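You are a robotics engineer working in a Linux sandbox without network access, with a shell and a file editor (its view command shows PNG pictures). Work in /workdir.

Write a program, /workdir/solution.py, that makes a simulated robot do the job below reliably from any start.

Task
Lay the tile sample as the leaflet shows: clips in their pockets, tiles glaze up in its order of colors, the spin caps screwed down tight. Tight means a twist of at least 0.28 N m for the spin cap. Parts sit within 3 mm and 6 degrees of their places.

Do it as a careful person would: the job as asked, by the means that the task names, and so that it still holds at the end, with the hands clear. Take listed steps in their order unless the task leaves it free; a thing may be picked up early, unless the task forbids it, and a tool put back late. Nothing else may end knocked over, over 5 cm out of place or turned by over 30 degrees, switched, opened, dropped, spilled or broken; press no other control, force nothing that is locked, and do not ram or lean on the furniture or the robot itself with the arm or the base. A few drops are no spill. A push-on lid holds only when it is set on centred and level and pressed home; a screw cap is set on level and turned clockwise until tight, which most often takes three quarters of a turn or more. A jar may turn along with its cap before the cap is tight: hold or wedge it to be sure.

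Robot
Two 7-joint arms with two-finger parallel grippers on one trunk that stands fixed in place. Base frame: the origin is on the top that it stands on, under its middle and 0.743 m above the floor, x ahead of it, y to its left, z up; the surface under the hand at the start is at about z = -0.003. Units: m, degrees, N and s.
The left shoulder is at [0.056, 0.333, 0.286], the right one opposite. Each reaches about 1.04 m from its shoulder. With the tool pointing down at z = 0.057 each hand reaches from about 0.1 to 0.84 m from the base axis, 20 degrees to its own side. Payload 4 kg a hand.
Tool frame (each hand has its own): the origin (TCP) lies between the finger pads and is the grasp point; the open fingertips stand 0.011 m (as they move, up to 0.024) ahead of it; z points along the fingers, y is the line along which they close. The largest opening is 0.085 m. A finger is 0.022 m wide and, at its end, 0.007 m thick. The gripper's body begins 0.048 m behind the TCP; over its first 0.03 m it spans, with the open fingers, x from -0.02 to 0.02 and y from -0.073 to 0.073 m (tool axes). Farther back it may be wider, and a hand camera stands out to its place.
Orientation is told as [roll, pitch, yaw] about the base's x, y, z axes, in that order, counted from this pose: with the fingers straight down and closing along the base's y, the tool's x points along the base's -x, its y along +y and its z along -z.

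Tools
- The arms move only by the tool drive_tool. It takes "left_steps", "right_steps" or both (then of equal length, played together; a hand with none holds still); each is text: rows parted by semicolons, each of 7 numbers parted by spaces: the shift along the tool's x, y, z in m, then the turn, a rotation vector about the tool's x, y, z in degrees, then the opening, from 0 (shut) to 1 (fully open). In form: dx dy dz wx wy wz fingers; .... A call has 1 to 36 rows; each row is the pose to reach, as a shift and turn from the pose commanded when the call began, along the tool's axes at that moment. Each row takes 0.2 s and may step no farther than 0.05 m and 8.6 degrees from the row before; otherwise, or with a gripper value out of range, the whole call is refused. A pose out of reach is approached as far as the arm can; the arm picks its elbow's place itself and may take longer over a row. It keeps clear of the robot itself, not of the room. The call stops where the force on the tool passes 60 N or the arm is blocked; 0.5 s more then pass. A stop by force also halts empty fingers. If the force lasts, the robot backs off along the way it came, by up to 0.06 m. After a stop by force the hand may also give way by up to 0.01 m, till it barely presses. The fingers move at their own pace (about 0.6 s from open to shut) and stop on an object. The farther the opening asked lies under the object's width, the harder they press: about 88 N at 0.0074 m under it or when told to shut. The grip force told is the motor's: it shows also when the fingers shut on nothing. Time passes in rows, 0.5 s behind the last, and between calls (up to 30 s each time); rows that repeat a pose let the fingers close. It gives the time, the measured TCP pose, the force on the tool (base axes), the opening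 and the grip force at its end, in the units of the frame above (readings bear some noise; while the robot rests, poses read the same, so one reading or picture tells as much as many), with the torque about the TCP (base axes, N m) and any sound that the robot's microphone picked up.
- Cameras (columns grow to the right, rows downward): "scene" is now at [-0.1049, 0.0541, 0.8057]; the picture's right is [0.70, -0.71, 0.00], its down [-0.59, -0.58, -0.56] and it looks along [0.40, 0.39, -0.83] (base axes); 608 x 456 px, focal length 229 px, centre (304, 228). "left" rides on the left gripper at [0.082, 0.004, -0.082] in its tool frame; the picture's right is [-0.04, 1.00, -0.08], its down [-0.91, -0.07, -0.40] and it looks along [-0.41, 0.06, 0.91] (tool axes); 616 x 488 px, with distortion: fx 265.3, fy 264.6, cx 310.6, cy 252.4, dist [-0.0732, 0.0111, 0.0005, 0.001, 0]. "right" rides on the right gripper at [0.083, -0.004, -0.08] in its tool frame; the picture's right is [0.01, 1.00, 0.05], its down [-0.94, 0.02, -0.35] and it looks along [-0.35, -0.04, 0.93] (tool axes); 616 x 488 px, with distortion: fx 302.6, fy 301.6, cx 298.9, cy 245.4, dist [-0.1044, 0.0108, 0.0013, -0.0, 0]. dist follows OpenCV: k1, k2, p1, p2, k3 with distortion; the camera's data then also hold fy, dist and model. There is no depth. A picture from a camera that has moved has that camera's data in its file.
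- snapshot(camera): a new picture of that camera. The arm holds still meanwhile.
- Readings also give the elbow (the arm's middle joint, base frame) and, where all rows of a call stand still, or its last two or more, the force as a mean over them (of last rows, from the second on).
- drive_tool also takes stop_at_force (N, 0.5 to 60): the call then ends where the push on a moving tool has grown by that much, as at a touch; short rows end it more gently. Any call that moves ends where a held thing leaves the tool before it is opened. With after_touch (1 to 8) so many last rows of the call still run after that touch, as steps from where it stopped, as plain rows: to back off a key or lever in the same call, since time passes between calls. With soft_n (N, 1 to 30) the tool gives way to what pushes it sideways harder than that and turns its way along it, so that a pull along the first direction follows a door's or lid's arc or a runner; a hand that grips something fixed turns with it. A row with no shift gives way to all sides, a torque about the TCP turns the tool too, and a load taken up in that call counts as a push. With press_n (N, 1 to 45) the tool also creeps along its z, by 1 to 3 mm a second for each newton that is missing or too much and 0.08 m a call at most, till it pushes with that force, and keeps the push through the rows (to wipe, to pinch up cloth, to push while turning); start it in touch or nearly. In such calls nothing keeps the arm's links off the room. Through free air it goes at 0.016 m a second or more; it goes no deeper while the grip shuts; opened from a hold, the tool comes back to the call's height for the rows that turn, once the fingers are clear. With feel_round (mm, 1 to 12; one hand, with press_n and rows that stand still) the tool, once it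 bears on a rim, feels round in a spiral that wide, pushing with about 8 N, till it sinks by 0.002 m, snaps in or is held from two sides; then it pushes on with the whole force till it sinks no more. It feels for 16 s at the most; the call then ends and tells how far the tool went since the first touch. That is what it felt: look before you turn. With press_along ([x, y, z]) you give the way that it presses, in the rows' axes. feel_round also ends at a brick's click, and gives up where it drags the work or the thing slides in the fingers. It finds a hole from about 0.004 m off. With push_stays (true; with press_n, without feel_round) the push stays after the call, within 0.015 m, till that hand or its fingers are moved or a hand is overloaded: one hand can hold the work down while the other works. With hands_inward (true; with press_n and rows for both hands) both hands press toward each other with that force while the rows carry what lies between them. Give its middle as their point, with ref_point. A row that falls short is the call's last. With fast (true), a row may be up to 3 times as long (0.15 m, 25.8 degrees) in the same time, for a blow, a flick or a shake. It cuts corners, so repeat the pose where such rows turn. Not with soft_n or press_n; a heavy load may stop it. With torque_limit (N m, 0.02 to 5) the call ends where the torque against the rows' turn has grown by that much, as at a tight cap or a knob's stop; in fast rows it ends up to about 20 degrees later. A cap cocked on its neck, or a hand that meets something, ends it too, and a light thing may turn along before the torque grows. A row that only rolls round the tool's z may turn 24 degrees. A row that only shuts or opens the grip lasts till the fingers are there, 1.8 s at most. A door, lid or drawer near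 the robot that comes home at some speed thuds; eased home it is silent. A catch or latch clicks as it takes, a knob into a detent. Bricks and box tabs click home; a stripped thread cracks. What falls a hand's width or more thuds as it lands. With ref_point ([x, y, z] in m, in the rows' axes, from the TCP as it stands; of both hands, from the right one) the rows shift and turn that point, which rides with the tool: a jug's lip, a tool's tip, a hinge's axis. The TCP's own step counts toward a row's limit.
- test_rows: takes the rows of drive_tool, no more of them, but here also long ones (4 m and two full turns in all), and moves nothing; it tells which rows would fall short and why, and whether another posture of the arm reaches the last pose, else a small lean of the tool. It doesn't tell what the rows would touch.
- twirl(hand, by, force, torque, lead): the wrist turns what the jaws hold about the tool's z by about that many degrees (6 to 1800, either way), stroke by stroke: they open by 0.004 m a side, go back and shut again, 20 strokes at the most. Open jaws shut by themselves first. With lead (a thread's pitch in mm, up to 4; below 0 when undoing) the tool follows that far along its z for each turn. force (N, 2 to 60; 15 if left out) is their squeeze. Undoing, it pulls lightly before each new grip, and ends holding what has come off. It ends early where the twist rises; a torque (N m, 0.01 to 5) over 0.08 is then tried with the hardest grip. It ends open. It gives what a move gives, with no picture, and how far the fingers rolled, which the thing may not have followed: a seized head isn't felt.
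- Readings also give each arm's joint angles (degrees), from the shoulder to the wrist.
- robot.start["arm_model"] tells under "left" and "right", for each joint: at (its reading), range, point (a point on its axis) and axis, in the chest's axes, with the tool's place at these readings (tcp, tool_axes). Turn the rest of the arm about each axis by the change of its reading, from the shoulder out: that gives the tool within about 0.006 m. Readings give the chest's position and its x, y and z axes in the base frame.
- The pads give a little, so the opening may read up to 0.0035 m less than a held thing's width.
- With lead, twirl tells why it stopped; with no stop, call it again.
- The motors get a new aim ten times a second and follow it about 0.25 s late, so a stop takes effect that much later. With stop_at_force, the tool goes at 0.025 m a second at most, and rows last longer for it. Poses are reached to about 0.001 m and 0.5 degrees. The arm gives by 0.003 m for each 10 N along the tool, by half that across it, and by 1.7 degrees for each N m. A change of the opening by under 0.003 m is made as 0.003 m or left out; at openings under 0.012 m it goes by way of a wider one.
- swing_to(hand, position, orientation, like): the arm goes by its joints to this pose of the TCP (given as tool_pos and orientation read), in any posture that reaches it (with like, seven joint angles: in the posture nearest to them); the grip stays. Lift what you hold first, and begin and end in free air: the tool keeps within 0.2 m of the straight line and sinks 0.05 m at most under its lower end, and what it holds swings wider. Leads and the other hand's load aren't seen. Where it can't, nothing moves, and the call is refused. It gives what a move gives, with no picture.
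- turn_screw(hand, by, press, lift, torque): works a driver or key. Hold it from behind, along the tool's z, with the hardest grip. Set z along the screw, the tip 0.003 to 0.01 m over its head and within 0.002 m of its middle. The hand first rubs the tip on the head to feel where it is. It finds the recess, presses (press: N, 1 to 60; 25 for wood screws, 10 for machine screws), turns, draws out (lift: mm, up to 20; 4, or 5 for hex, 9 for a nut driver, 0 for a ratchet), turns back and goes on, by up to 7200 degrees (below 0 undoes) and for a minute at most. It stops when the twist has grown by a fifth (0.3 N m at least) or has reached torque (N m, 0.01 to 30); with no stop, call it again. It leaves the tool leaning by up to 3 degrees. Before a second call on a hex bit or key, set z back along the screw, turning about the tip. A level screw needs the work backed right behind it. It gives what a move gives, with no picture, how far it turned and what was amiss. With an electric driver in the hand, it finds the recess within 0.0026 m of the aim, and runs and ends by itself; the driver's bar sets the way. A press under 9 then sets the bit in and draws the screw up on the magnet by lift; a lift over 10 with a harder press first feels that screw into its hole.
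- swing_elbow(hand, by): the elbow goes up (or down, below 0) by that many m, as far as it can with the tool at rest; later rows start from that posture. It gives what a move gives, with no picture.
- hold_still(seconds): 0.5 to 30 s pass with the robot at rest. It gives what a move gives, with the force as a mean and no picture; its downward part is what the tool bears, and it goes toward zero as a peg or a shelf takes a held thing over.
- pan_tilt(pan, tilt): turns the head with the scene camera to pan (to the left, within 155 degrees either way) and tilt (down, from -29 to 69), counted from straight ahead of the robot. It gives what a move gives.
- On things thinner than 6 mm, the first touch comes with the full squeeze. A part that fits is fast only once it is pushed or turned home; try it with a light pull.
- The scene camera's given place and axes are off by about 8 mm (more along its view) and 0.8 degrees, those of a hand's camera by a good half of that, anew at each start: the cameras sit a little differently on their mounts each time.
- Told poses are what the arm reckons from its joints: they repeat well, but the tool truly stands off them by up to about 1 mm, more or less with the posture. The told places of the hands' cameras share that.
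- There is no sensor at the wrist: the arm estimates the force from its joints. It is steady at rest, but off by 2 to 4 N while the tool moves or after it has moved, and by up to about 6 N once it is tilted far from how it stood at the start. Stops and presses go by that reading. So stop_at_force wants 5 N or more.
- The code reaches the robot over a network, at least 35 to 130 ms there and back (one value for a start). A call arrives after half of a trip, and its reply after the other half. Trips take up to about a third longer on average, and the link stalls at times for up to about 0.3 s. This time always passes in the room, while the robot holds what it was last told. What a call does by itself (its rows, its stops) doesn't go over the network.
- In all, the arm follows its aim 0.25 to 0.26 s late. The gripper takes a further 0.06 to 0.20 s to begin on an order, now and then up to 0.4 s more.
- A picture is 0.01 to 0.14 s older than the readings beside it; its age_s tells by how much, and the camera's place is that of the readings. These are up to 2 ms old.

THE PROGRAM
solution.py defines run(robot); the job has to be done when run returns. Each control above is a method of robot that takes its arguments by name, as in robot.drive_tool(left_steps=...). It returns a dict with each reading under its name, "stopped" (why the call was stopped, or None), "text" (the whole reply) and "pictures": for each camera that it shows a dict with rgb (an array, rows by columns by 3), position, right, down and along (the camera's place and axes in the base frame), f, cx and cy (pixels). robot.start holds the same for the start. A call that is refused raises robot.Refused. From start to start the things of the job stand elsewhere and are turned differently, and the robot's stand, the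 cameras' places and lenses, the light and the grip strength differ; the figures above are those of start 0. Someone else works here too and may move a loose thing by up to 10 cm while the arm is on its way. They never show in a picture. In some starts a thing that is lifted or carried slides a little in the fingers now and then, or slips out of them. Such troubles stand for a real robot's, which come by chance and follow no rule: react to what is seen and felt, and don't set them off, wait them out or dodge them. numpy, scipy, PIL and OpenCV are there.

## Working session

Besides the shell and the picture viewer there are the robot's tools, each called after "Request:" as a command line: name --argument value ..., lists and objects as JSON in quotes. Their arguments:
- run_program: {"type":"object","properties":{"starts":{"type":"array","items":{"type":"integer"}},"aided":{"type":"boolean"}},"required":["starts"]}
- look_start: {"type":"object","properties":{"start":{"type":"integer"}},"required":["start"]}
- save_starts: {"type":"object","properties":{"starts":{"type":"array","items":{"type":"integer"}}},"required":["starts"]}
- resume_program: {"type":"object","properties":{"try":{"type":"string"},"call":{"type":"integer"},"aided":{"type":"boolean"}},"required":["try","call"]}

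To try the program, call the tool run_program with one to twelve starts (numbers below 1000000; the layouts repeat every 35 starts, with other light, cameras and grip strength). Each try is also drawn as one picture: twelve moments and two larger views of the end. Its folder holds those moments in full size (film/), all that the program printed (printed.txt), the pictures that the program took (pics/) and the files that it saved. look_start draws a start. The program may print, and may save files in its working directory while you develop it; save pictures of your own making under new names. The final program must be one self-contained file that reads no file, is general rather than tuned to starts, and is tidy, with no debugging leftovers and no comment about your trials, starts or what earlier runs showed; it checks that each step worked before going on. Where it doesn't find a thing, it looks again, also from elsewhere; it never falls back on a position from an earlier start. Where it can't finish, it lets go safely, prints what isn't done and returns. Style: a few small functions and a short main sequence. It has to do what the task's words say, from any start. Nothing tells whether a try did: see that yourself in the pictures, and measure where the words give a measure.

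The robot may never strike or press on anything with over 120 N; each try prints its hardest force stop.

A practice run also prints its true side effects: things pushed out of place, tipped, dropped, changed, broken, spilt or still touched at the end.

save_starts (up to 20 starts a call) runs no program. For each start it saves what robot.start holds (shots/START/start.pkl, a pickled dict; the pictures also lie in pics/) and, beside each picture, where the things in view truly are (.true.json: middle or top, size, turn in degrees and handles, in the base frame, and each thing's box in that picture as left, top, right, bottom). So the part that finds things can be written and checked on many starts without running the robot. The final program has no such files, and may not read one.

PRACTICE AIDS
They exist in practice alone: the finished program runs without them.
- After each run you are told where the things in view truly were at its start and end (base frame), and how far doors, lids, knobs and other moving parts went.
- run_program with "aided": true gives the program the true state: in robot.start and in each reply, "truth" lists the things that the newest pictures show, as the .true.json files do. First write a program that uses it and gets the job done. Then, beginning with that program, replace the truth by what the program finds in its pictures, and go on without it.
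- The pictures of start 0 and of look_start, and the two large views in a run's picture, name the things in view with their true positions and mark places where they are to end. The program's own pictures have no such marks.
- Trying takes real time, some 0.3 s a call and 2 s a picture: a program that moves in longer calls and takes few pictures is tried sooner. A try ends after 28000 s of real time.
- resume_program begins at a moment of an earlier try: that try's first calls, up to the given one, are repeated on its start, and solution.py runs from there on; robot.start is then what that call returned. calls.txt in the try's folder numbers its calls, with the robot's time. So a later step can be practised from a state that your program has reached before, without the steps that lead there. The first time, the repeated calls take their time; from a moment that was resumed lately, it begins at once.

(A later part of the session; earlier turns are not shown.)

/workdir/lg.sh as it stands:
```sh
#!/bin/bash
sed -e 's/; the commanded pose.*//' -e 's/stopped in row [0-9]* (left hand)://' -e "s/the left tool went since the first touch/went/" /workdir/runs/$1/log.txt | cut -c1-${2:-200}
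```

```bash
cd /workdir && cat src/a_geo.py src/b_models.py src/f_hand.py src/e_parts.py
```

```text
"""Lay the tile sample: clips into their pockets, tiles in the leaflet's order, spin caps tight.

The left hand does the work. Its camera is calibrated on the board, every part is measured by
fitting its outline to the pictures, and every step is checked by touch and by sight.
Lengths are in metres, angles in degrees; poses are 4 x 4 matrices in the base frame.
"""
import collections
import contextlib
import functools
import itertools

import cv2
import numpy as np
from numpy.linalg import inv, norm
from scipy import ndimage
from scipy.optimize import linear_sum_assignment, minimize
from scipy.spatial import Delaunay, cKDTree
from scipy.spatial.transform import Rotation

UP = np.array([0.0, 0.0, 1.0])


class Trouble(Exception):
    """A step did not work."""


# ---------------------------------------------------------------- poses and shapes

def pose(position=(0, 0, 0), turn=(0, 0, 0)):
    """The pose made of a position and a rotation vector."""
    matrix = np.eye(4)
    matrix[:3, :3] = cv2.Rodrigues(np.radians(np.array(turn, float)))[0]
    matrix[:3, 3] = position
    return matrix


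def turned(yaw):
    return pose(turn=(0, 0, yaw))


def raised(place, height):
    return pose((0, 0, height)) @ place


def apply(place, points):
    return np.asarray(points) @ place[:3, :3].T + place[:3, 3]


def turn_of(place):
    return Rotation.from_matrix(place[:3, :3]).as_rotvec(degrees=True)


def heading(vector):
    return np.degrees(np.arctan2(vector[1], vector[0]))


def tilt_of(place):
    return np.degrees(np.arccos(np.clip(place[2, 2], -1, 1)))


def wrap(angle, period=360):
    return (angle + period / 2) % period - period / 2


def unit(vectors):
    return vectors / np.maximum(norm(vectors, axis=-1, keepdims=True), 1e-12)


def grid(frame, half_x, half_y, step):
    """Points in the frame's x-y plane, x along the rows and y along the columns."""
    x, y = np.meshgrid(*(np.arange(-round(h / step), round(h / step) + 1) * step for h in (half_x, half_y)), indexing="ij")
    return apply(frame, np.dstack([x, y, 0 * x]))


class Shape:
    """Convex solids, each as planes and corners, and points along the edges. A row of `edges`
    holds a point, the edge's direction and the normals of the two faces that meet there."""

    def __init__(self, solids=(), edges=()):
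        self.solids = list(solids)
        self.edges = np.reshape(edges, (-1, 4, 3)).astype(float)

    def __add__(self, other):
        return Shape(self.solids + other.solids, np.vstack([self.edges, other.edges]))

    def at(self, place):
        edges = self.edges @ place[:3, :3].T
        edges[:, 0] += place[:3, 3]
        back = inv(place)
        return Shape([(planes @ back, apply(place, corners)) for planes, corners in self.solids], edges)

    def scaled(self, scale):
        return Shape([(planes * (1, 1, 1, scale), corners * scale) for planes, corners in self.solids],
                     self.edges * [[scale], [1], [1], [1]])

    def without_lines(self):
        return Shape(self.solids, self.edges[norm(self.edges[:, 2] + self.edges[:, 3], axis=1) > 0.1])

    def corners(self):
        return np.vstack([corners for _, corners in self.solids])

    def distance(self, points):
        """About how far each point lies outside the shape."""
        gaps = [(points @ planes[:, :3].T + planes[:, 3]).max(-1) for planes, _ in self.solids]
        return np.min(gaps, axis=0) if gaps else np.ones(points.shape[:-1])

    def hides(self, eye, points, margin):
        """Which points the shape, grown by the margin, hides from the eye."""
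        hidden = np.zeros(len(points), bool)
        for planes, _ in self.solids:
            rate = (eye - points) @ planes[:, :3].T + 1e-12
            cut = (margin - points @ planes[:, :3].T - planes[:, 3]) / rate
            hidden |= np.where(rate < 0, cut, 0).max(1) < np.where(rate > 0, cut, 1).min(1)
        return hidden


def edge(start, end, face, other_face, spacing):
    count = max(1, int(norm(end - start) / spacing))
    return [[start + (end - start) * (k + 0.5) / count, unit(end - start), face, other_face]
            for k in range(count)]


def prism(outline, low, high, spacing=0.003):
    """An upright prism over a counter-clockwise convex outline."""
    foot = np.column_stack([outline, np.full(len(outline), low)])
    rise = (high - low) * UP
    sides = unit(np.cross(np.roll(foot, -1, 0) - foot, UP))
    edges = []
    for a, b, side, last in zip(foot, np.roll(foot, -1, 0), sides, np.roll(sides, 1, 0)):
        edges += edge(a + rise, b + rise, UP, side, spacing) + edge(a, b, -UP, side, spacing)
        edges += edge(a, a + rise, last, side, spacing) if high - low > 2 * spacing else []
    planes = np.vstack([np.column_stack([sides, -(sides * foot).sum(1)]), [0, 0, 1, -high], [0, 0, -1, low]])
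    return Shape([(planes, np.vstack([foot, foot + rise]))], edges)


def box(half_x, half_y, low, high, middle=(0, 0), spacing=0.003):
    return prism(np.array([(1, 1), (-1, 1), (-1, -1), (1, -1)]) * (half_x, half_y) + middle, low, high, spacing)


def cylinder(radius, low, high, sides=24, spacing=0.003):
    angles = np.arange(sides) * 2 * np.pi / sides
    return prism(radius * np.column_stack([np.cos(angles), np.sin(angles)]), low, high, spacing)


def rim(shape, facing=1):
    """The top edges of a prism alone: as they are (1), as those of a hole (-1), or as lines that always show (0)."""
    edges = shape.edges[shape.edges[:, 2, 2] > 0.5].copy()
    edges[:, 3] = edges[:, 3] * facing if facing else -UP
    return Shape([], edges)


# ---------------------------------------------------------------- the kit at its nominal size, and the robot

PITCH, RAIL_TOP, POCKET_DEPTH, BOARD_HEIGHT = 0.0537, 0.0036, 0.0022, 0.0147
TILE_TOP, BLADE_TOP, CAP_TOP, LEAD = 0.010, 0.0455, 0.026, 0.004
TIGHT = 0.28 + 0.12  # N m, with a margin for the reading
STROKE = 90
POCKETS = [(PITCH, 0.04), (0, -0.04), (-PITCH, 0.04)]
SLOTS = [(k * PITCH, 0) for k in (1.5, 0.5, -0.5, -1.5)]
FRAME, BED = box(0.1222, 0.0918, -1, RAIL_TOP, spacing=0.008), box(0.1064, 0.076, -1, RAIL_TOP, spacing=0.008)
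HOLLOWS = sum((box(0.0164, 0.0144, -0.01, 0, middle, 0.005) for middle in POCKETS), Shape())
BOARD_LINES = rim(FRAME) + rim(BED, -1) + rim(HOLLOWS, -1) + rim(HOLLOWS.at(pose(-POCKET_DEPTH * UP)))
BOARD = box(0.1222, 0.0918, -BOARD_HEIGHT, RAIL_TOP, spacing=1)
GLAZE = rim(box(0.0746, 0.0246, 0, 0.0097, spacing=0.005), 0)
ENDS = Shape([], GLAZE.edges[abs(GLAZE.edges[:, 1, 1]) > 0.5])
SHAPES = {
    "clip": box(0.014, 0.016, 0.0023, 0.0024) + box(0.0055, 0.00125, 0.0024, BLADE_TOP),
    "tile": Shape(box(0.075, 0.025, 0, 0.0097).solids) + GLAZE + ENDS + ENDS,
    "cap": cylinder(0.02, 0, 0.0024) + cylinder(0.0128, 0.006, CAP_TOP) + rim(cylinder(0.007, 0, CAP_TOP), 0),
}
HUES = {"clip": (53, 18), "cap": (0, 15)}
GLAZES = {"green": (128, 0.35, 1.0), "white": (0, 0, 1.8), "orange": (21, 0.74, 1.5), "blue": (221, 0.53, 1.2)}

MAST = cylinder(0.05, -0.02, 0.055, 8, 1) + box(0.088, 0.026, 0.075, 0.11, (-0.012, 0), 1) + box(0.03, 0.02, 0, 0.4, (-0.012, 0), 1)
BASES = sum((cylinder(0.047, -0.02, 0.33, 8, 1).at(pose((0.06, y, 0))) for y in (0.33, -0.33)), MAST)
SHOULDER = np.array([0.06, 0.33, 0.286])
WRIST = np.array([0, 0, -0.3095])
DOWN = pose(turn=(180, 0, 0))
BACK = pose(-0.07 * UP)


def fingertip(width):
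    """How far the fingertips stand ahead of the TCP."""
    return np.interp(width, [0, 0.025, 0.05, 0.07, 0.085], [0.024, 0.0238, 0.0208, 0.0162, 0.011])


def fingers(width, spacing=1):
    tip = fingertip(width)
    shape = box(0.025, 0.07, -0.1, -0.056, spacing=spacing)
    for side in (-1, 1):
        shape += box(0.011, 0.004, tip - 0.038, tip, (0, side * (width / 2 + 0.0036)), spacing)
        shape += box(0.02, 0.016, -0.06, tip - 0.025, (0, side * (width / 2 + 0.017)), spacing)
    return shape


@functools.cache
def hand_points(width):
    """Points over the hand's surface in the tool frame, with its wrist and camera."""
    tip = fingertip(width)
    shape = cylinder(0.047, -0.34, -0.08, 14, 0.015) + box(0.022, 0.066 + width / 10, -0.11, -0.046, spacing=0.01)
    shape += box(0.022, 0.022, -0.115, -0.07, (0.087, 0), 0.01) + box(0.018, 0.048, -0.18, -0.135, (0.058, 0), 0.01)
    for side in (-1, 1):
        shape += box(0.011, 0.0038, tip - 0.038, tip, (0, side * (width / 2 + 0.0038)), 0.0035)
        shape += box(0.021, 0.018, -0.05, tip - 0.036, (0, side * (width / 2 + 0.02)), 0.006)
    return np.vstack([shape.edges[:, 0], shape.corners()])


# ---------------------------------------------------------------- the hand

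def stance_of(tool):
    """The pose as the arm sees it: the wrist's bearing and distance from the shoulder's axis, the TCP's height,
    where the camera faces (0 is outward) and the tool's lean. Moves that are straight in these suit the joints."""
    wrist = apply(tool, WRIST) - SHOULDER
    local = turned(-heading(wrist)) @ tool @ DOWN
    lean = unit(np.array([-local[1, 2], local[0, 2], 0])) * tilt_of(local)
    return np.array([heading(wrist), norm(wrist[:2]), tool[2, 3], heading((pose(turn=-lean) @ local)[:, 0]), *lean[:2]])


def tool_at(stance):
    bearing, distance, height, facing, *lean = stance
    tool = pose(SHOULDER, bearing * UP) @ pose((distance, 0, 0), (*lean, 0)) @ turned(facing) @ DOWN @ pose(-WRIST)
    return raised(tool, height - tool[2, 3])


def straight(start, end, step=0.03, turn=8):
    change = inv(start) @ end
    shift, twist = change[:3, 3], turn_of(change)
    count = int(max(norm(shift) / step, norm(twist) / turn)) + 1
    return [start @ pose(shift * share, twist * share) for share in np.linspace(0, 1, count + 1)[1:]]


def sweep(start, end, bulge=0, arch=0):
    """Poses from start to end round the shoulder, bulging outward and arching upward on the way."""
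    first, last = stance_of(start), stance_of(end)
    count = int((abs(last - first) / (2.5, 0.02, 0.02, 4.5, 4, 4)).max() + np.hypot(bulge, arch) / 0.015) + 1
    phases = np.linspace(0, np.pi, count + 1)[1:, None]
    stances = first + (last - first) * np.sin(phases / 2) ** 2 + np.array([0, bulge, arch, 0, 0, 0]) * np.sin(phases)
    stances[:, 1] = np.maximum(stances[:, 1], min(first[1], last[1], 0.265))
    return [tool_at(stance) for stance in stances]


def lookout(point, facing, pitch=0, most_lean=10):
    """A tool pose for a picture, as near to the point as the arm gets with a slight lean."""
    offset = point - SHOULDER
    rise = offset[2] - WRIST[2]
    distance = np.clip(norm(offset[:2]), 0.265, np.sqrt(0.62 ** 2 - rise ** 2))
    lean = np.clip(np.degrees((distance - norm(offset[:2])) / -WRIST[2]), -20, most_lean)
    return tool_at([heading(offset), distance, point[2], facing, 0, lean]) @ pose(turn=(0, pitch, 0))


class Hand:
    """The left hand. `aim` is the pose last commanded, `load` the part held and `hold` its pose in the tool frame."""

    def __init__(self, robot):
        self.robot, self.reply = robot, robot.start
        self.aim, self.opening = self.tool, self.read("width")
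        self.mount, self.load, self.hold = np.eye(4), None, np.eye(4)

    def read(self, name):
        return self.reply["left_" + name]

    @property
    def tool(self):
        turn = Rotation.from_euler("xyz", self.read("orientation"), degrees=True).as_rotvec(degrees=True)
        return pose(self.read("tool_pos"), turn) @ turned(180) @ DOWN

    @property
    def twist(self):
        return self.read("ft_torque")[2]

    def rows(self, path):
        changes = inv(self.aim) @ np.array(path)
        opening = np.clip(self.opening / 0.085, 0, 1)
        return ";".join(" ".join(f"{value:.5f}" for value in (*c[:3, 3], *turn_of(c), opening)) for c in changes)

    def reaches(self, path):
        try:
            verdict = self.robot.test_rows(left_steps=self.rows(path[::-(len(path) // 36 + 1)][::-1]))["text"]
            self.why = verdict[verdict.find('('):][:110] #D
            return "fall short" not in verdict
        except self.robot.Refused:
            return False

    def drive(self, poses, step=0.045, turn=8, **options):
        """Move through the poses. Tells whether one of the options ended the move; any other stop is a trouble."""
        path = [row for start, end in zip([self.aim, *poses], poses) for row in straight(start, end, step, turn)]
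        for first in range(0, len(path), 36):
            rows = path[first:first + 36]
            self.reply = self.robot.drive_tool(left_steps=self.rows(rows), **options)
            stopped, short = self.reply["stopped"], "out of reach" in self.reply["text"]
            self.aim = self.tool if stopped or short or "press_n" in options else rows[-1]
            if short or (stopped and 'asked' not in stopped): log('   !', stopped, self.reply['text'][:150] if short else '') #D
            noise(self.reply) #D
            if short or (stopped and not options):
                raise Trouble(stopped or "the arm fell short")
            if stopped:
                return True
        return False

    def settle(self, goal, within=0.0004):
        """Move to the goal and correct until the readings agree with it across the table."""
        self.drive([goal], 0.01)
        for _ in range(6):
            error = inv(self.tool) @ goal
            if abs(self.tool - goal)[:2, 3].max() < within and norm(error[:3, 3]) < 0.001 and norm(turn_of(error)) < 0.5:
                break
            self.drive([self.aim @ pose(0.7 * error[:3, 3], 0.7 * turn_of(error))])
            self.aim = goal

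    def feel(self, goal, step=0.001, force=6):
        """Move toward the goal until the hand bears on something, twice at the same spot. Tells whether it did."""
        spot = np.inf
        while self.drive([goal], step, stop_at_force=force):
            if norm(self.tool[:3, 3] - spot) < 0.003:
                return True
            spot = self.tool[:3, 3]
        return False

    def press(self, force, shift=0 * UP, **options):
        """Press straight down, moving by the shift, until the hand sinks no more. Gives the height at which it ends."""
        for _ in range(6):
            height = self.tool[2, 3]
            path = [pose(shift * share) @ self.aim for share in np.linspace(0, 1, 5 + int(norm(shift) / 0.005))]
            self.drive(path, press_n=force, press_along=list(-self.aim[2, :3]), **options)
            if height - self.tool[2, 3] < 0.0005:
                break
            shift, options = 0 * UP, {}
        return self.tool[2, 3]

    def bringing(self, place):
        """The tool pose that has the load at that place."""
        return place @ inv(self.hold)

    def grip(self, opening):
        self.opening = opening
        self.drive([self.aim])

    def look(self):
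        self.reply = self.robot.hold_still(seconds=0.5)
        picture = self.robot.snapshot(camera="left")["pictures"]["left"]
        open('looks.txt', 'a').write(' '.join(map(str, [self.reply['clock'], self.read('width'), *self.tool.ravel(), *self.hold.ravel()])) + '\n') #D
        return View(picture, self.mount, fingers(self.read("width")).at(self.tool))

    def look_from(self, shift):
        goals = (self.aim @ pose(sign * np.array(shift)) for sign in (1, -1))
        self.drive([next((goal for goal in goals if self.reaches([goal])), self.aim)])
        return self.look()

    def raise_elbow(self):
        self.reply = self.robot.swing_elbow(hand="left", by=0.2)

    def swing(self, side, position, bearing):
        """Bring an arm into its plain posture, elbow up, with the camera to one side, if it finds a way."""
        with contextlib.suppress(self.robot.Refused):
            self.reply = self.robot.swing_to(hand=side, position=list(position), orientation=[0, 0, wrap(bearing + 90)],
                                             like=[-bearing, 5, 0, 90, 0, 85, 90])
            self.aim = self.tool
            return #D
        log('SWING REFUSED', side) #D


# ---------------------------------------------------------------- finding the parts

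ON_LEVEL = np.array([0.003, 0.003, 0.0001, 0.01, 0.01, 8])
ANY_WAY = np.array([0.003, 0.003, 0.003, 5, 5, 5])


class Part:
    """A clip, tile or cap. Its pose has its origin in the middle of its underside."""

    def __init__(self, kind, place, scale):
        self.kind, self.name, self.place, self.shape, self.score = kind, kind, place, SHAPES[kind].scaled(scale), 0
        self.skin = np.vstack([self.shape.edges[:, 0], self.shape.edges[:, 0] * (1, 1, 0)])

    @property
    def solid(self):
        return self.shape.at(self.place)


def solids(parts, start=Shape()):
    return sum((part.solid for part in parts), start)


def consensus(values):
    """The mean over the views, held down where few of them show the point."""
    return np.nansum(values, 0) / np.maximum(np.isfinite(values).sum(0), 3)


def coloured(view, kind, neutral):
    hue, saturation, value = cv2.split(cv2.cvtColor(np.float32(view.rgb / neutral), cv2.COLOR_RGB2HSV))
    return np.float32((abs(wrap(hue - HUES[kind][0])) < HUES[kind][1]) & (saturation > 0.48) & (value > 0.3))


def measure(views, part, freedom, others, neutral, reaches=(5, 3, 2, 2)):
    """Fit the part to the views, and score it by how well its outline and its colour agree with them."""
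    part.place, share = fit(views, part.shape, part.place, freedom, others, reaches)
    if part.kind == "tile":
        face = [view.colours(grid(part.place @ pose(0.009 * UP), 0.06, 0.01, 0.01)) for view in views]
        distances = unlikeness(middle_value(np.reshape(face, (-1, 3)), 0.4) / neutral)
        part.name, part.score = list(GLAZES)[distances.argmin()] + " tile", share - max(distances.min() - 0.2, 0)
        return part
    sides = [np.zeros((1, 2))]
    for view in views:
        _, pixels, normals = outline(view, part.shape.without_lines(), part.place, others)
        if len(pixels):
            sides.append(view.sample(pixels[:, None] + normals[:, None] * [[-1.5], [3]], coloured(view, part.kind, neutral)))
    part.score = (share + np.vstack(sides).mean(0) @ (1, -1)) / 2
    return part


def tile_guesses(views, level, scale):
    """Poses on that level where the pictures show four edges that make a tile."""
    step = 0.0025
    points = grid(raised(level, 0.009 * scale), 0.45, 0.55, step)
    slopes = (np.gradient(np.log(view.colours(points) + 20), axis=(0, 1)) for view in views)
    field = consensus([np.dstack([(dx ** 2 - dy ** 2).sum(-1), (2 * dx * dy).sum(-1)])
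                       / ((dx ** 2 + dy ** 2).sum(-1, keepdims=True) + 0.003) for dx, dy in slopes])
    scores = []
    for yaw in range(0, 180, 3):
        spots, along, _, _ = np.moveaxis(SHAPES["tile"].scaled(scale).at(turned(yaw)).edges, 1, 0)
        x, y, _ = np.cross(along, UP).T
        kernel = np.zeros((75, 75, 2))
        np.add.at(kernel, tuple(np.int32(spots[:, :2] / step + 37.5).T), np.column_stack([x * x - y * y, 2 * x * y]))
        scores.append(sum(cv2.filter2D(np.float32(field[..., k]), -1, kernel[..., k]) for k in (0, 1)) / len(spots))
    best, yaws = np.max(scores, 0), 3 * np.argmax(scores, 0) + heading(level[:, 0])
    peaks = (best == ndimage.maximum_filter(best, 21)) & (best > 0.4)
    return [pose(point - 0.009 * scale * UP, yaw * UP) for point, yaw in zip(points[peaks], yaws[peaks])]


def lumps(views, masks, level, known):
    """Clumps of points in space that most views show in the masks."""
    space = np.array([grid(raised(level, z), 0.45, 0.55, 0.003) for z in np.arange(0.002, 0.06, 0.004)])
    solid = np.array([consensus([view.colours(layer, mask) for view, mask in zip(views, masks)]) for layer in space]) > 0.6
    solid[solid] = known.distance(space[solid]) > 0.003
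    labels, count = ndimage.label(ndimage.binary_dilation(solid.any(0)))
    clumps = [space[solid & (labels == label)] for label in range(1, count + 1)]
    return [clump for clump in clumps if 6 < len(clump) < 2500]


def best_overlap(views, masks, shape, middle, tilt):
    """The pose with that tilt, near the middle, in which the shape lies best within the masks."""
    inside = np.vstack([np.linspace(corners, corners.mean(0), 6)[1:4].reshape(-1, 3) for _, corners in shape.solids])
    places = [pose(middle + shift, yaw * UP) @ pose(turn=tilt) @ pose(-height * UP) for yaw in range(0, 360, 12)
              for height in (0.003, 0.007, 0.011, 0.016, 0.022, 0.03)
              for shift in grid(np.eye(4), 0.003, 0.003, 0.003).reshape(-1, 3)]
    spots = np.array([apply(place, inside) for place in places])
    soft = [view.colours(spots, cv2.blur(mask, (5, 5))) for view, mask in zip(views, masks)]
    return places[consensus(soft).mean(1).argmax()]


def candidates(views, kind, level, scale, neutral, known):
    """Measured guesses for parts of a kind. Those that do not stand flat on the table need a better fit."""
    def tried(place, freedom, doubt):
        part = measure(views, Part(kind, place, scale), freedom, known, neutral)
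        part.score -= doubt
        return part

    if kind == "tile":
        yield from (tried(place, ON_LEVEL, 0) for place in tile_guesses(views, level, scale))
        for height in (0.007, BOARD_HEIGHT, 0.023):
            yield from (tried(place, ANY_WAY, 0.15) for place in tile_guesses(views, raised(level, height * scale), scale))
        return
    masks = [coloured(view, kind, neutral) for view in views]
    for lump in lumps(views, masks, level, known):
        place = best_overlap(views, masks, SHAPES[kind].scaled(scale), lump.mean(0), (0, 0, 0))
        places = [place @ turned(yaw) for yaw in (range(0, 180, 30) if kind == "clip" else [0])]
        standing = [tried(raised(place, level[2, 3] - place[2, 3]), ON_LEVEL, 0) for place in places]
        yield from standing
        if max(part.score for part in standing) < 0.85:
            for place, height in itertools.product(places, (BOARD_HEIGHT, BOARD_HEIGHT + TILE_TOP)):
                yield tried(raised(place, level[2, 3] + height * scale - place[2, 3]), ANY_WAY / 3, 0.05)
            for tilt in ((108, 0, 0), (0, 108, 0) if kind == "clip" else (180, 0, 0)):
                places.append(best_overlap(views, masks, SHAPES[kind].scaled(scale), lump.mean(0), tilt))
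            yield from (tried(place, ANY_WAY, 0.1) for place in places)


def find_parts(views, wanted, level, scale, neutral, fixed):
    """Those of the wanted tiles, clips and caps that the views show."""
    parts = []
    for kind in (kind for kind in ("tile", "clip", "cap") if any(kind in name for name in wanted)):
        for part in sorted(candidates(views, kind, level, scale, neutral, solids(parts, fixed)), key=lambda p: -p.score):
            core = 0.6 * part.solid.edges[:, 0] + 0.4 * part.solid.corners().mean(0)
            alike = [other for other in parts if other.kind == kind]
            apart = fixed.distance(core).min() > 0 and solids(alike).distance(core).min() > 0.003 * (kind != "tile")
            if part.score > 0.5 and apart and [other.name for other in alike].count(part.name) < wanted.count(part.name):
                parts.append(part)
    return parts


def relief(view, neighbours):
    """Points in space on the edges that the view shows, by stereo with views from close beside it."""
    pixels = np.dstack(np.meshgrid(*(np.arange(0, size, 2) for size in view.rgb.shape[1::-1])))
    rays = view.rays(pixels)
    depths = 1 / np.linspace(1.3, 11, 90)

    def detail(source, depth):
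        grey = np.log(source.colours(view.eye + depth * rays).sum(-1) + 60)
        return grey - cv2.GaussianBlur(grey, (5, 5), 2)

    own = detail(view, 1)
    costs = [sum(abs(detail(other, depth) - own) for other in neighbours) for depth in depths]
    costs = np.nan_to_num([cv2.GaussianBlur(cost, (7, 7), 2) for cost in costs], nan=9)
    best, least = costs.argmin(0), costs.min(0)
    rival = np.where(abs(np.arange(len(depths))[:, None, None] - best) > 4, costs, 9).min(0)
    sure = (least + 0.01 < 0.6 * rival) & (least + 0.01 < 1.3 * cv2.GaussianBlur(abs(own), (7, 7), 2))
    points = (view.eye + depths[best, None] * rays)[sure]
    return points[cKDTree(points).query_ball_point(points, 0.01, return_length=True) > 10]
```

```bash
cd /workdir && cat src/c_view.py src/z_debug.py x_drop.py mk.sh rs.sh ed.py rp.py t21.py t37.py
```

```text
# ---------------------------------------------------------------- pictures and outline fitting

class View:
    """A picture with its camera. `cover` is the shape of the fingers in front of it."""

    def __init__(self, picture, mount=np.eye(4), cover=Shape()):
        self.rgb = cv2.GaussianBlur(np.asarray(picture["rgb"], np.float32), (0, 0), 0.7)
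        axes = np.column_stack([picture[key] for key in ("right", "down", "along")])
        self.told = pose(picture["position"], Rotation.from_matrix(axes).as_rotvec(degrees=True))
        self.camera = self.told @ mount
        self.cover = cover + BASES
        self.focal = np.array([picture["f"], picture.get("fy", picture["f"])])
        self.centre = np.array([picture["cx"], picture["cy"]]) - 0.5
        self.lens = np.array(picture.get("dist", np.zeros(5)), float)
        self.clear = np.float32(~self.silhouette(self.cover, 6))

    @property
    def eye(self):
        return self.camera[:3, 3]

    def project(self, points):
        local = (points - self.eye) @ self.camera[:3, :3]
        x, y = np.moveaxis(local[..., :2] / np.maximum(local[..., 2:], 1e-3), -1, 0).clip(-2.5, 2.5)
        k1, k2, p1, p2, k3 = self.lens
        r = np.minimum(x * x + y * y, 3.5)
        gain = 1 + r * (k1 + r * (k2 + r * k3)) + 2 * (p1 * y + p2 * x)
        return np.stack([x * gain + p2 * r, y * gain + p1 * r], -1) * self.focal + self.centre

    def rays(self, pixels):
        plain = cv2.undistortPoints(((pixels - self.centre) / self.focal).reshape(-1, 1, 2), np.eye(3), self.lens)
        return np.insert(plain.reshape(pixels.shape), 2, 1, axis=-1) @ self.camera[:3, :3].T

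    def holds(self, pixels, border=4):
        return ((pixels >= border) & (pixels < np.array(self.rgb.shape[1::-1]) - 1 - border)).all(-1)

    def sample(self, pixels, image=None):
        """The picture's values at a two-dimensional array of pixels."""
        image = self.rgb if image is None else image
        return cv2.remap(image, pixels.astype(np.float32), None, cv2.INTER_LINEAR, borderMode=cv2.BORDER_REPLICATE)

    def colours(self, points, image=None):
        """The picture's values at a grid of points; NaN where it does not show them."""
        pixels = self.project(points)
        values = self.sample(pixels, image)
        values[~self.holds(pixels) | (self.sample(pixels, self.clear) < 1)] = np.nan
        return values

    def silhouette(self, shape, grow=0):
        mask = np.zeros(self.rgb.shape[:2], np.uint8)
        for _, corners in shape.solids:
            points = np.linspace(*np.split(corners, 2), 12).reshape(-1, 3)
            points = points[unit(points - self.eye) @ self.camera[:3, 2] > 0.4]
            if len(points):
                cv2.fillConvexPoly(mask, cv2.convexHull(np.int32(self.project(points) * 16)), 1, shift=4)
        return cv2.dilate(mask, np.ones((2 * grow + 1, 2 * grow + 1))) > 0


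def outline(view, shape, place, others):
    """The edge points that show against their background: in the shape's frame, as pixels, and their normals."""
    solid = shape.at(place)
    points, along, face, other_face = np.moveaxis(solid.edges, 1, 0)
    sight = unit(view.eye - points)
    keep = np.flatnonzero(((sight * face).sum(1) * (sight * other_face).sum(1) < 0) & view.holds(view.project(points)))
    behind = points - 0.1 * sight * (norm(face + other_face, axis=1, keepdims=True) > 0.1)
    keep = keep[~solid.hides(view.eye, behind[keep], -1e-4) & ~view.cover.hides(view.eye, points[keep], 0.0015)
                & ~others.hides(view.eye, points[keep], 0.001)]
    pixels = view.project(points[keep])
    normals = unit(view.project(points[keep] + 1e-4 * along[keep]) - pixels)[:, ::-1] * (1, -1)
    outward = view.project(points[keep] + 1e-4 * (face + other_face)[keep]) - pixels
    return shape.edges[keep, 0], pixels, normals * np.where((outward * normals).sum(1) < 0, -1, 1)[:, None]


def match_edges(view, shape, place, others, reach):
    """Shift the whole outline onto the picture's edges, then find the step in colour next to each of its
    points. Gives points, pixels, normals and weights."""
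    points, pixels, normals = outline(view, shape, place, others)
    if len(points) == 0:
        return points, pixels, normals, np.zeros(0)
    offsets = np.arange(-reach - 1, reach + 1.1, 0.25)
    profile = view.sample(pixels[:, None] + offsets[:, None] * normals[:, None])
    slope = 4 * ndimage.gaussian_filter1d(profile, 2, axis=1, order=1, mode="nearest")
    sharp = norm(slope - 0.6 * slope.mean(-1, keepdims=True), axis=-1)
    peak = (sharp[:, 1:-1] > sharp[:, :-2]) & (sharp[:, 1:-1] >= sharp[:, 2:])
    shifts = grid(np.eye(4), reach, reach, reach / 8)[..., :2].reshape(-1, 2)
    moves = normals @ shifts[norm(shifts, axis=1) <= reach].T
    support = np.take_along_axis(np.minimum(sharp, 12), np.int32(4 * (moves - offsets[0]) + 0.5), 1)
    common = moves[:, (support * (1 - 0.25 * (moves / reach) ** 2)).sum(0).argmax(), None]
    best = (peak * sharp[:, 1:-1] * np.exp(-((offsets[1:-1] - common) / (1 + reach / 3)) ** 2)).argmax(1) + 1
    before, here, after = (sharp[np.arange(len(best)), best + k] for k in (-1, 0, 1))
    found = offsets[best] + np.clip(0.125 * (after - before) / np.maximum(2 * here - before - after, 1e-6), -0.2, 0.2)
    return points, pixels + found[:, None] * normals, normals, np.clip(here / 5 - 0.4, 0, 1)


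def misfit(view, matches, place):
    points, pixels, normals, weights = matches
    return ((view.project(apply(place, points)) - pixels) * normals).sum(1) * weights


def fit(views, shape, place, freedom, others=Shape(), reaches=(8, 5, 3, 2)):
    """Refine a pose until the shape's outline lies on the pictures' edges. `freedom` tells how far it is
    expected to be off along and about its own axes. Gives the pose and the share of the outline that fits."""
    def moved(step):
        return place @ pose(*np.split(step * freedom, 2))

    def errors(step):
        return np.concatenate([misfit(view, match, moved(step)) for view, match in zip(views, matches)])

    step = np.zeros(6)
    for reach in reaches:
        matches = [match_edges(view, shape, moved(step), others, reach) for view in views]
        step = robust_solve(errors, step, reach / 4)
    return moved(step), share_fitted(errors(step), matches)


def share_fitted(errors, matches):
    weights = np.concatenate([match[3] for match in matches])
    return ((abs(errors) < 1.3 * weights) & (weights > 0.3)).sum() / max(len(weights), 12)


def robust_solve(errors, step, tolerance):
    """Least squares that ignores errors far over the tolerance and holds each unknown loosely near zero."""
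    for _ in range(2):
        error = errors(step)
        slope = np.column_stack([(errors(step + 1e-3 * axis) - error) * 1e3 for axis in np.eye(len(step))])
        change = np.zeros(len(step))
        for _ in range(4):
            weighted = slope.T / (1 + ((error + slope @ change) / tolerance) ** 2)
            change = -np.linalg.solve(weighted @ slope + np.eye(len(step)), weighted @ error + step)
        step = step + change
    return step


import pickle, time, copy
np.set_printoptions(suppress=True, precision=1, linewidth=200)
RESUME = False; T0 = time.time()
def d6(T): return np.r_[T[:3, 3] * 1000, turn_of(T)]
def log(*a): print(*[round(float(x), 4) if isinstance(x, (float, np.floating)) else '[' + ' '.join('%.1f' % v for v in x) + ']' if isinstance(x, np.ndarray) else x for x in a], file=open('log.txt', 'a'))
def noise(r):
    for l in r['text'].split('\n'):
        if any(w in l for w in ('sound', 'heard', 'thud', 'click', 'crack')): log('   ~', l[:200])
def checkpoint(hand, bench):
    h = copy.copy(hand); h.robot = None; h.reply = {k: v for k, v in hand.reply.items() if k != 'pictures'}
    pickle.dump(freeze((h, bench)), open('cp_%.2f.pkl' % hand.reply['clock'], 'wb'))
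def freeze(x, memo=None):
    memo = {} if memo is None else memo
    if type(x).__name__ in ('Hand', 'Bench', 'Part', 'Seat', 'Shape', 'Grip'):
        if id(x) not in memo:
            memo[id(x)] = d = {'@': type(x).__name__}; d.update({k: freeze(v, memo) for k, v in vars(x).items()})
        return memo[id(x)]
    return type(x)(freeze(v, memo) for v in x) if type(x) in (list, tuple) else x
def thaw(x, memo=None):
    memo = {} if memo is None else memo
    if type(x) is dict and '@' in x:
        if id(x) not in memo:
            memo[id(x)] = o = object.__new__(globals()[x['@']]); vars(o).update({k: thaw(v, memo) for k, v in x.items() if k != '@'})
        return memo[id(x)]
    return type(x)(thaw(v, memo) for v in x) if type(x) in (list, tuple) else x
def restore(robot):
    import base64, zlib
    hand, bench = thaw(pickle.loads(zlib.decompress(base64.b64decode(RESUME)))); hand.robot, hand.reply = robot, robot.start
    return hand, bench

TROUBLES = []
def give_up(hand, trouble):
    log('TROUBLE', str(trouble)[:200], hand.reply['clock']); TROUBLES.append(str(trouble)); return TROUBLES.count(str(trouble)) > 2 and len(set(TROUBLES[-3:])) == 1 or len(TROUBLES) > 7
_run, _attempt = run, attempt
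def run(robot):
    global attempt, get_ready, Hand, Bench
    if RESUME:
        hand, bench = restore(robot); H, B = Hand, Bench
        def get_ready(r, h):
            global Hand, Bench
            Hand, Bench = H, B
        Hand, Bench = (lambda r: hand), (lambda: bench)
        def attempt(robot, hand, bench, spread):
            global attempt
            attempt = _attempt; prelude(hand, bench)
            work(hand, bench)
    _run(robot)
def prelude(hand, bench): pass
_travel, _fill = travel, fill
RNG = None; DROPS = []
def travel(hand, bench, goal):
    global RNG, DROPS
    if bench.seats and RNG is None:
        RNG = np.random.default_rng(int(bench.board[0, 3] * 1e3) + SEED)
        DROPS = [int(RNG.integers(3)), *map(int, 3 + RNG.choice(4, 2, replace=False)), 7]
    if hand.load and bench.waiting and bench.seats.index(bench.waiting[0]) in DROPS and norm((goal @ hand.hold - bench.waiting[0].place)[:2, 3]) < 0.005:
        DROPS.remove(bench.seats.index(bench.waiting[0]))
        path = route(hand, bench, goal)
        d = RNG.uniform(0, 0.12); k = next((i for i, p in enumerate(path) if norm((p - goal)[:3, 3]) <= d), len(path))
        if path: hand.drive(path[:k + 1])
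        o = hand.opening; hand.grip(hand.read('width') + 0.005); hand.grip(o)
        log('DROPPED', hand.load.name, d6(inv(bench.board) @ hand.tool @ hand.hold))
        raise Trouble('dropped %d' % len(DROPS))
    return _travel(hand, bench, goal)
def fill(hand, bench, seat):
    if seat.name == 'cap' and seat.part:
        raise Trouble('END')
    _fill(hand, bench, seat)
def give_up(hand, trouble):
    log('TROUBLE', str(trouble)[:200], hand.reply['clock']); TROUBLES.append(str(trouble)); return str(trouble) == 'END' or TROUBLES.count(str(trouble)) > 2 and len(set(TROUBLES[-3:])) == 1 or len(TROUBLES) > 11
SEED = 0
#!/bin/bash
# mk.sh [checkpoint.pkl] [extra.py]
cd /workdir; cat src/*.py > core.py; cp core.py solution.py
[ -n "$1" ] && python -c "
import base64,zlib;print('RESUME=%r'%base64.b64encode(zlib.compress(open('$1','rb').read())))" >> solution.py
[ -n "$2" ] && cat $2 >> solution.py
python lint.py solution.py
#!/bin/bash
# rs.sh run time [extra]: build for resuming at a checkpoint, print the call number
d=$(ls -d /workdir/runs/$1* | head -1); f=$(ls $d/cp_$2*.pkl | head -1); t=$(basename $f .pkl | cut -c4-); /workdir/mk.sh $f $3
awk -v t=$t '$2>t-0.5 && $2<t+0.5' $d/calls.txt; basename $d
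def sub(f,a,b):
    import glob
    f=glob.glob(f'/workdir/src/{f}*')[0] if len(f)==1 else f
    s=open(f).read(); assert s.count(a)==1,(f,s.count(a),a); open(f,'w').write(s.replace(a,b))
def cut(f,a,z,b):
    "replace from a up to (not including) z"
    import glob
    f=glob.glob(f'/workdir/src/{f}*')[0] if len(f)==1 else f
    s=open(f).read(); assert s.count(a)==1,(f,s.count(a),a); i=s.index(a); j=s.index(z,i+len(a)) if z else len(s); open(f,'w').write(s[:i]+b+s[j:])
from ds import *
import json,os
from PIL import Image
class Run:
    def __init__(s,d):
        s.d=sorted(glob.glob(f'/workdir/runs/{d}*'))[0]; s.cps=sorted(glob.glob(s.d+'/cp_*.pkl'),key=lambda f:float(f.split('cp_')[1][:-4]))
        s.calls=[l.split() for l in open(s.d+'/calls.txt') if l[0].isdigit()]
        ns=sorted(int(os.path.basename(f).split('_')[0]) for f in glob.glob(s.d+'/pics/*_left.png'))[1:]
        s.snaps=list(zip(ns,[float(c[1]) for c in s.calls if c[3]=='snapshot'][len(glob.glob(s.d+'/pics/*_scene.png'))-1:]))
        s.looks=None
        if os.path.exists(s.d+'/looks.txt'): s.looks=np.loadtxt(s.d+'/looks.txt',ndmin=2)
        if s.cps:
            h,b=s.cp(0); n=[n for n,t in s.snaps if t<=h.reply['clock']+.5][-1]
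            s.mount=h.mount; s.off=inv(h.tool)@View(s.pic(n)).told
        else: s.mount=np.eye(4)
    def cp(s,t):
        f=[f for f in s.cps if float(f.split('cp_')[1][:-4])<=t] or s.cps[:1]
        return thaw(pickle.load(open(f[-1],'rb')))
    def pic(s,n):
        p=json.load(open(f'{s.d}/pics/{n:03d}_left.json')); p['rgb']=np.array(Image.open(f'{s.d}/pics/{n:03d}_left.png').convert('RGB')); return p
    def view(s,n,w=.02):
        p=s.pic(n)
        if s.looks is not None:
            l=s.looks[[a for a,_ in s.snaps].index(n)]; T,w=l[2:18].reshape(4,4),l[1]
        else: T=View(p).told@inv(s.off)
        v=View(p,s.mount,fingers(w).at(T)); v.tool=T; v.hold=l[18:].reshape(4,4) if s.looks is not None else None; return v
    def between(s,a,b): return [n for n,t in s.snaps if a<=t<=b]
from rp import *
for d in sys.argv[1:]:
  for d in sorted(glob.glob('runs/'+d+'*')):
    if not glob.glob(d+'/cp_*'): continue
    h,b=Run(d[5:]).cp(0); b.tried=[]; out=[]; t0=time.time()
    for seat in b.seats:
        for k in range(4):
            P=plans(b,seat)
            if not P:
                p=[p for p in b.parts if p.name==seat.name and p not in b.laid][0]; out.append('%s NONE%s'%(seat.name[:2],d6(p.place))); break
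            c,g,goal,fin=P[0]; p=g.part; T=g.tool(np.eye(4))
            out.append('%s%s %.1f/%.1f(%.0f)'%('' if fin else 'STAGE ',seat.name[:2],g.cost,c,-np.degrees(np.arcsin(T[2,0]))))
            if fin: break
            p.place=goal
        p.place=seat.place; seat.part=p
    print(d[14:],*out,'%.0fs'%(time.time()-t0),b.clutter.n)
from rp import *
r=Run('033_start15'); v=r.view(1628); 
G=grid(v.tool@pose((0.008,0,-0.02),(0,90,0)),.04,.09,.0002); im=np.uint8(np.clip(v.sample(v.project(G))/255,0,1)**.5*255).copy()
H=hand_points(.085)
for p in H[H[:,2]>-.06]: cv2.circle(im,(int(450+p[1]*5000),int(200-(p[2]+.02)*5000)),1,(255,0,0),-1)
o=Image.new('RGB',(1200,800)); o.paste(Image.fromarray(im),(0,0))
r=Run('034_start26'); h,b=r.cp(850)
for i,n in enumerate(r.between(847,1030)[::5]+r.between(1065,1256)):
    v=r.view(n); G=grid(b.seats[3].place@pose(.0097*UP),.1,.037,.0005)
    o.paste(Image.fromarray(np.uint8(v.sample(v.project(G)))),(i*150,400))
o.save('o.png')
```

```bash
cd /workdir && ./lg.sh 034_start26 170 | grep -n -A48 "green tile final" | head -110
```

```text
59:PLAN fetch green tile final 3.3 6.6 w 0.0469 pitch 35 [-13.6 258.4 28.1 25.8 -15.2 31.5] [-51.9 511.5 49.8 -35.4 20.3 28.6] 793.9 real 1298
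60-  seen green tile 0.99 [0.3 0.1 0.0 0.0 0.0 -0.2]
61-  seen green tile 0.93 [0.0 0.0 0.1 0.0 0.0 -0.1]
62-  gripped 0.0468 0.0469 [0.2 0.3 -0.2 -0.2 0.2 -0.0] [1.1, 0.8, -0.3]
63-  held 0.84 [0.4 -0.1 -0.3 0.1 -0.2 -0.0] 0.6 0.0468 
64-  held 0.67 [4.9 0.2 -4.3 -0.2 2.8 -0.2] 9.1 0.0468 SLID
65-  square [-0.1 -0.4 13.0 0.1 0.2 0.0]
66-  touch [1.0 -0.1 1.5 -0.2 0.2 0.1] [-0.2, -1.5, 1.8]
67-  AFTER green tile 0.71 [-1.0 -0.4 0.3 -0.1 -0.1 -0.6]
68-  probe 0.4 [-0.0 -0.0 0.0]
69-  probe 2.9 [0.0 -0.0 0.0]
70-  RUBBED [-1.0 1.0 -0.0] [0.8, -0.4, 9.7]
71-  AFTER green tile 0.66 [-1.0 0.7 0.3 -0.1 -0.0 -0.2]
72-  probe 0.2 [-0.0 -0.0 0.0]
73-  probe 3.1 [0.0 -0.0 0.0]
74-  RUBBED [0.5 1.0 -0.0] [-0.8, -1.4, 10.0]
75-  AFTER green tile 0.65 [-1.0 0.5 0.3 -0.1 -0.1 -0.5]
76-  probe 0.5 [-0.0 -0.0 0.0]
77-  probe 3.1 [0.0 -0.0 0.0]
78-  RUBBED [0.0 1.1 -0.0] [-2.0, -1.9, 9.3]
79-  AFTER green tile 0.67 [-0.8 -0.2 0.3 -0.1 -0.1 -0.9]
80-  probe 0.2 [-0.0 -0.0 0.0]
81-  probe 2.9 [0.0 -0.0 0.0]
82-  RUBBED [-1.0 0.9 -0.0] [0.7, -2.2, 10.8]
83-  AFTER green tile 0.69 [-0.9 0.1 0.3 -0.1 -0.1 -0.6]
84-  probe 0.1 [-0.0 -0.0 0.0]
85-  probe 2.9 [0.0 -0.0 0.0]
86-  RUBBED [-0.5 1.0 -0.0] [0.8, -1.9, 9.3]
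87-  AFTER green tile 0.7 [-0.9 0.1 0.3 -0.1 -0.1 -0.4]
88-  probe 0.2 [-0.0 -0.0 0.0]
89-  probe 2.8 [0.0 -0.0 0.0]
90-  RUBBED [-0.3 0.9 -0.0] [-0.2, -1.7, 8.7]
91:PLAN fetch green tile final 1.3 1.4 w 0.0469 pitch 0 [-33.3 365.3 39.6 -54.4 0.1 -0.0] [-33.1 365.4 47.3 -54.3 0.0 0.0] 1031.3 real 1483
92-  seen green tile 0.7 [-0.3 -0.3 1.4 0.0 -0.5 0.5]
93-  seen green tile 0.72 [-0.2 0.0 0.2 0.0 -0.3 0.0]
94-  gripped 0.0468 0.0469 [-0.2 -0.1 -0.4 -0.1 -0.0 0.0] [-0.4, 1.0, -0.6]
95-  held 0.64 [0.9 0.3 0.5 -0.1 -0.7 -0.2] 1.6 0.0468 
96-  held 0.55 [1.8 -0.2 1.4 0.1 -2.2 -0.3] 4.4 0.0468 SLID
97-  square [-0.1 0.1 12.9 0.2 0.0 -0.1]
98-  touch [0.3 -0.5 4.2 -0.1 -0.3 -0.0] [0.9, 0.3, -1.3]
99-  AFTER green tile 0.7 [-0.9 0.3 0.4 -0.2 -0.1 -0.6]
100-  probe -0.0 [-0.0 -0.0 0.0]
101-  probe 2.7 [0.0 -0.0 0.0]
102-  RUBBED [-0.3 1.0 -0.0] [-2.4, -2.5, 11.2]
103-  AFTER green tile 0.69 [-0.8 -0.2 0.4 -0.2 -0.2 -0.7]
104-  probe -0.1 [-0.0 -0.0 0.0]
105-  probe 2.9 [0.0 -0.0 0.0]
106-  RUBBED [-0.9 0.9 -0.0] [0.9, -0.8, 9.4]
107-  AFTER green tile 0.58 [3.0 0.7 0.2 0.1 -0.2 0.2]
108-  probe 0.1 [-0.0 -0.0 0.0]
109-  RUBBED [0.6 -3.0 0.0] [-2.7, 5.2, 11.7]
110-  probe 2.6 [0.0 -0.0 0.0]
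111-  RUBBED [1.0 -3.0 -0.0] [-1.5, 1.8, 8.8]
112-  AFTER green tile 0.62 [3.4 -0.8 0.5 0.2 -0.0 -0.1]
113-  probe 0.2 [-0.0 -0.0 0.0]
114-  RUBBED [-0.7 -3.4 -0.0] [1.3, 1.8, 9.2]
115-  probe 2.6 [0.0 -0.0 0.0]
116-  RUBBED [-0.8 -3.4 -0.0] [-0.9, 1.0, 10.5]
117-  AFTER green tile 0.75 [5.1 -0.5 0.2 0.4 -0.3 0.1]
118-  probe 0.3 [-0.0 -0.0 0.0]
119-  RUBBED [-0.5 -5.1 0.0] [-0.4, 1.6, 7.2]
120-  probe 0.1 [0.0 -0.0 0.0]
121-  RUBBED [-0.2 -5.0 -0.0] [-0.9, 4.9, 11.0]
122-  AFTER green tile 0.98 [0.6 -1.8 1.0 0.3 0.4 -0.3]
123-  probe -0.2 [-0.0 -0.0 0.0]
124-  probe -0.2 [0.0 -0.0 0.0]
125-PLAN fetch white tile final 1.2 2.8 w 0.0469 pitch 20 [3.0 268.1 28.3 -8.4 2.9 19.8] [-50.9 413.9 49.8 -36.5 11.9 16.1] 1256.2 real 1657
126-  seen white tile 1.0 [0.2 0.1 0.1 -0.0 -0.0 0.0]
127-  seen white tile 1.0 [0.0 0.2 0.1 -0.0 -0.0 -0.0]
128-  gripped 0.0468 0.0469 [-0.1 0.3 -0.6 -0.1 0.0 0.4] [-0.7, -1.1, -1.0]
129-  held 1.0 [-0.1 0.1 -0.1 0.0 -0.2 -0.2] 0.6 0.0468 
130-DROPPED white tile [26.2 13.5 60.8 -0.1 0.2 93.5]
131-TROUBLE dropped 2 1282.2
132-let go 0.0367 0.1 [0.9, 0.3, -1.3] [317.5 128.4 103.3] 1282.2
133-  still clip 0.49 [0.1 -0.3 -0.2 -0.0 0.3 -1.0]
134-  still clip 0.73 [0.4 -0.1 -0.2 -0.5 0.1 -0.1]
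135-parts bl 0.99 or 0.95 wh 0.79 [314.5 138.7  14.9   1.4  -1.9  94.3] cl 0.59 [292.3  89.6  11.1  -0.5   0.6  90.6] ca 0.91 ca 0.90 ca 0.88
136-PLAN fetch clip final 0.1 0.1 w 0.0023 pitch 0 [-45.4 331.3 52.0 -44.0 -0.6 -0.5] [-46.0 334.4 59.8 -41.4 0.0 0.0] 1383.3 real 1783
137-  seen clip 0.76 [0.5 0.1 0.2 -0.2 -0.5 1.4]
138-  seen clip 0.74 [-0.1 -0.0 -0.5 0.1 -0.2 -0.4]
139-  gripped 0.0029 0.0023 [-0.0 -0.1 -0.2 0.1 0.3 0.2] [-0.5, -0.7, -2.6]
```

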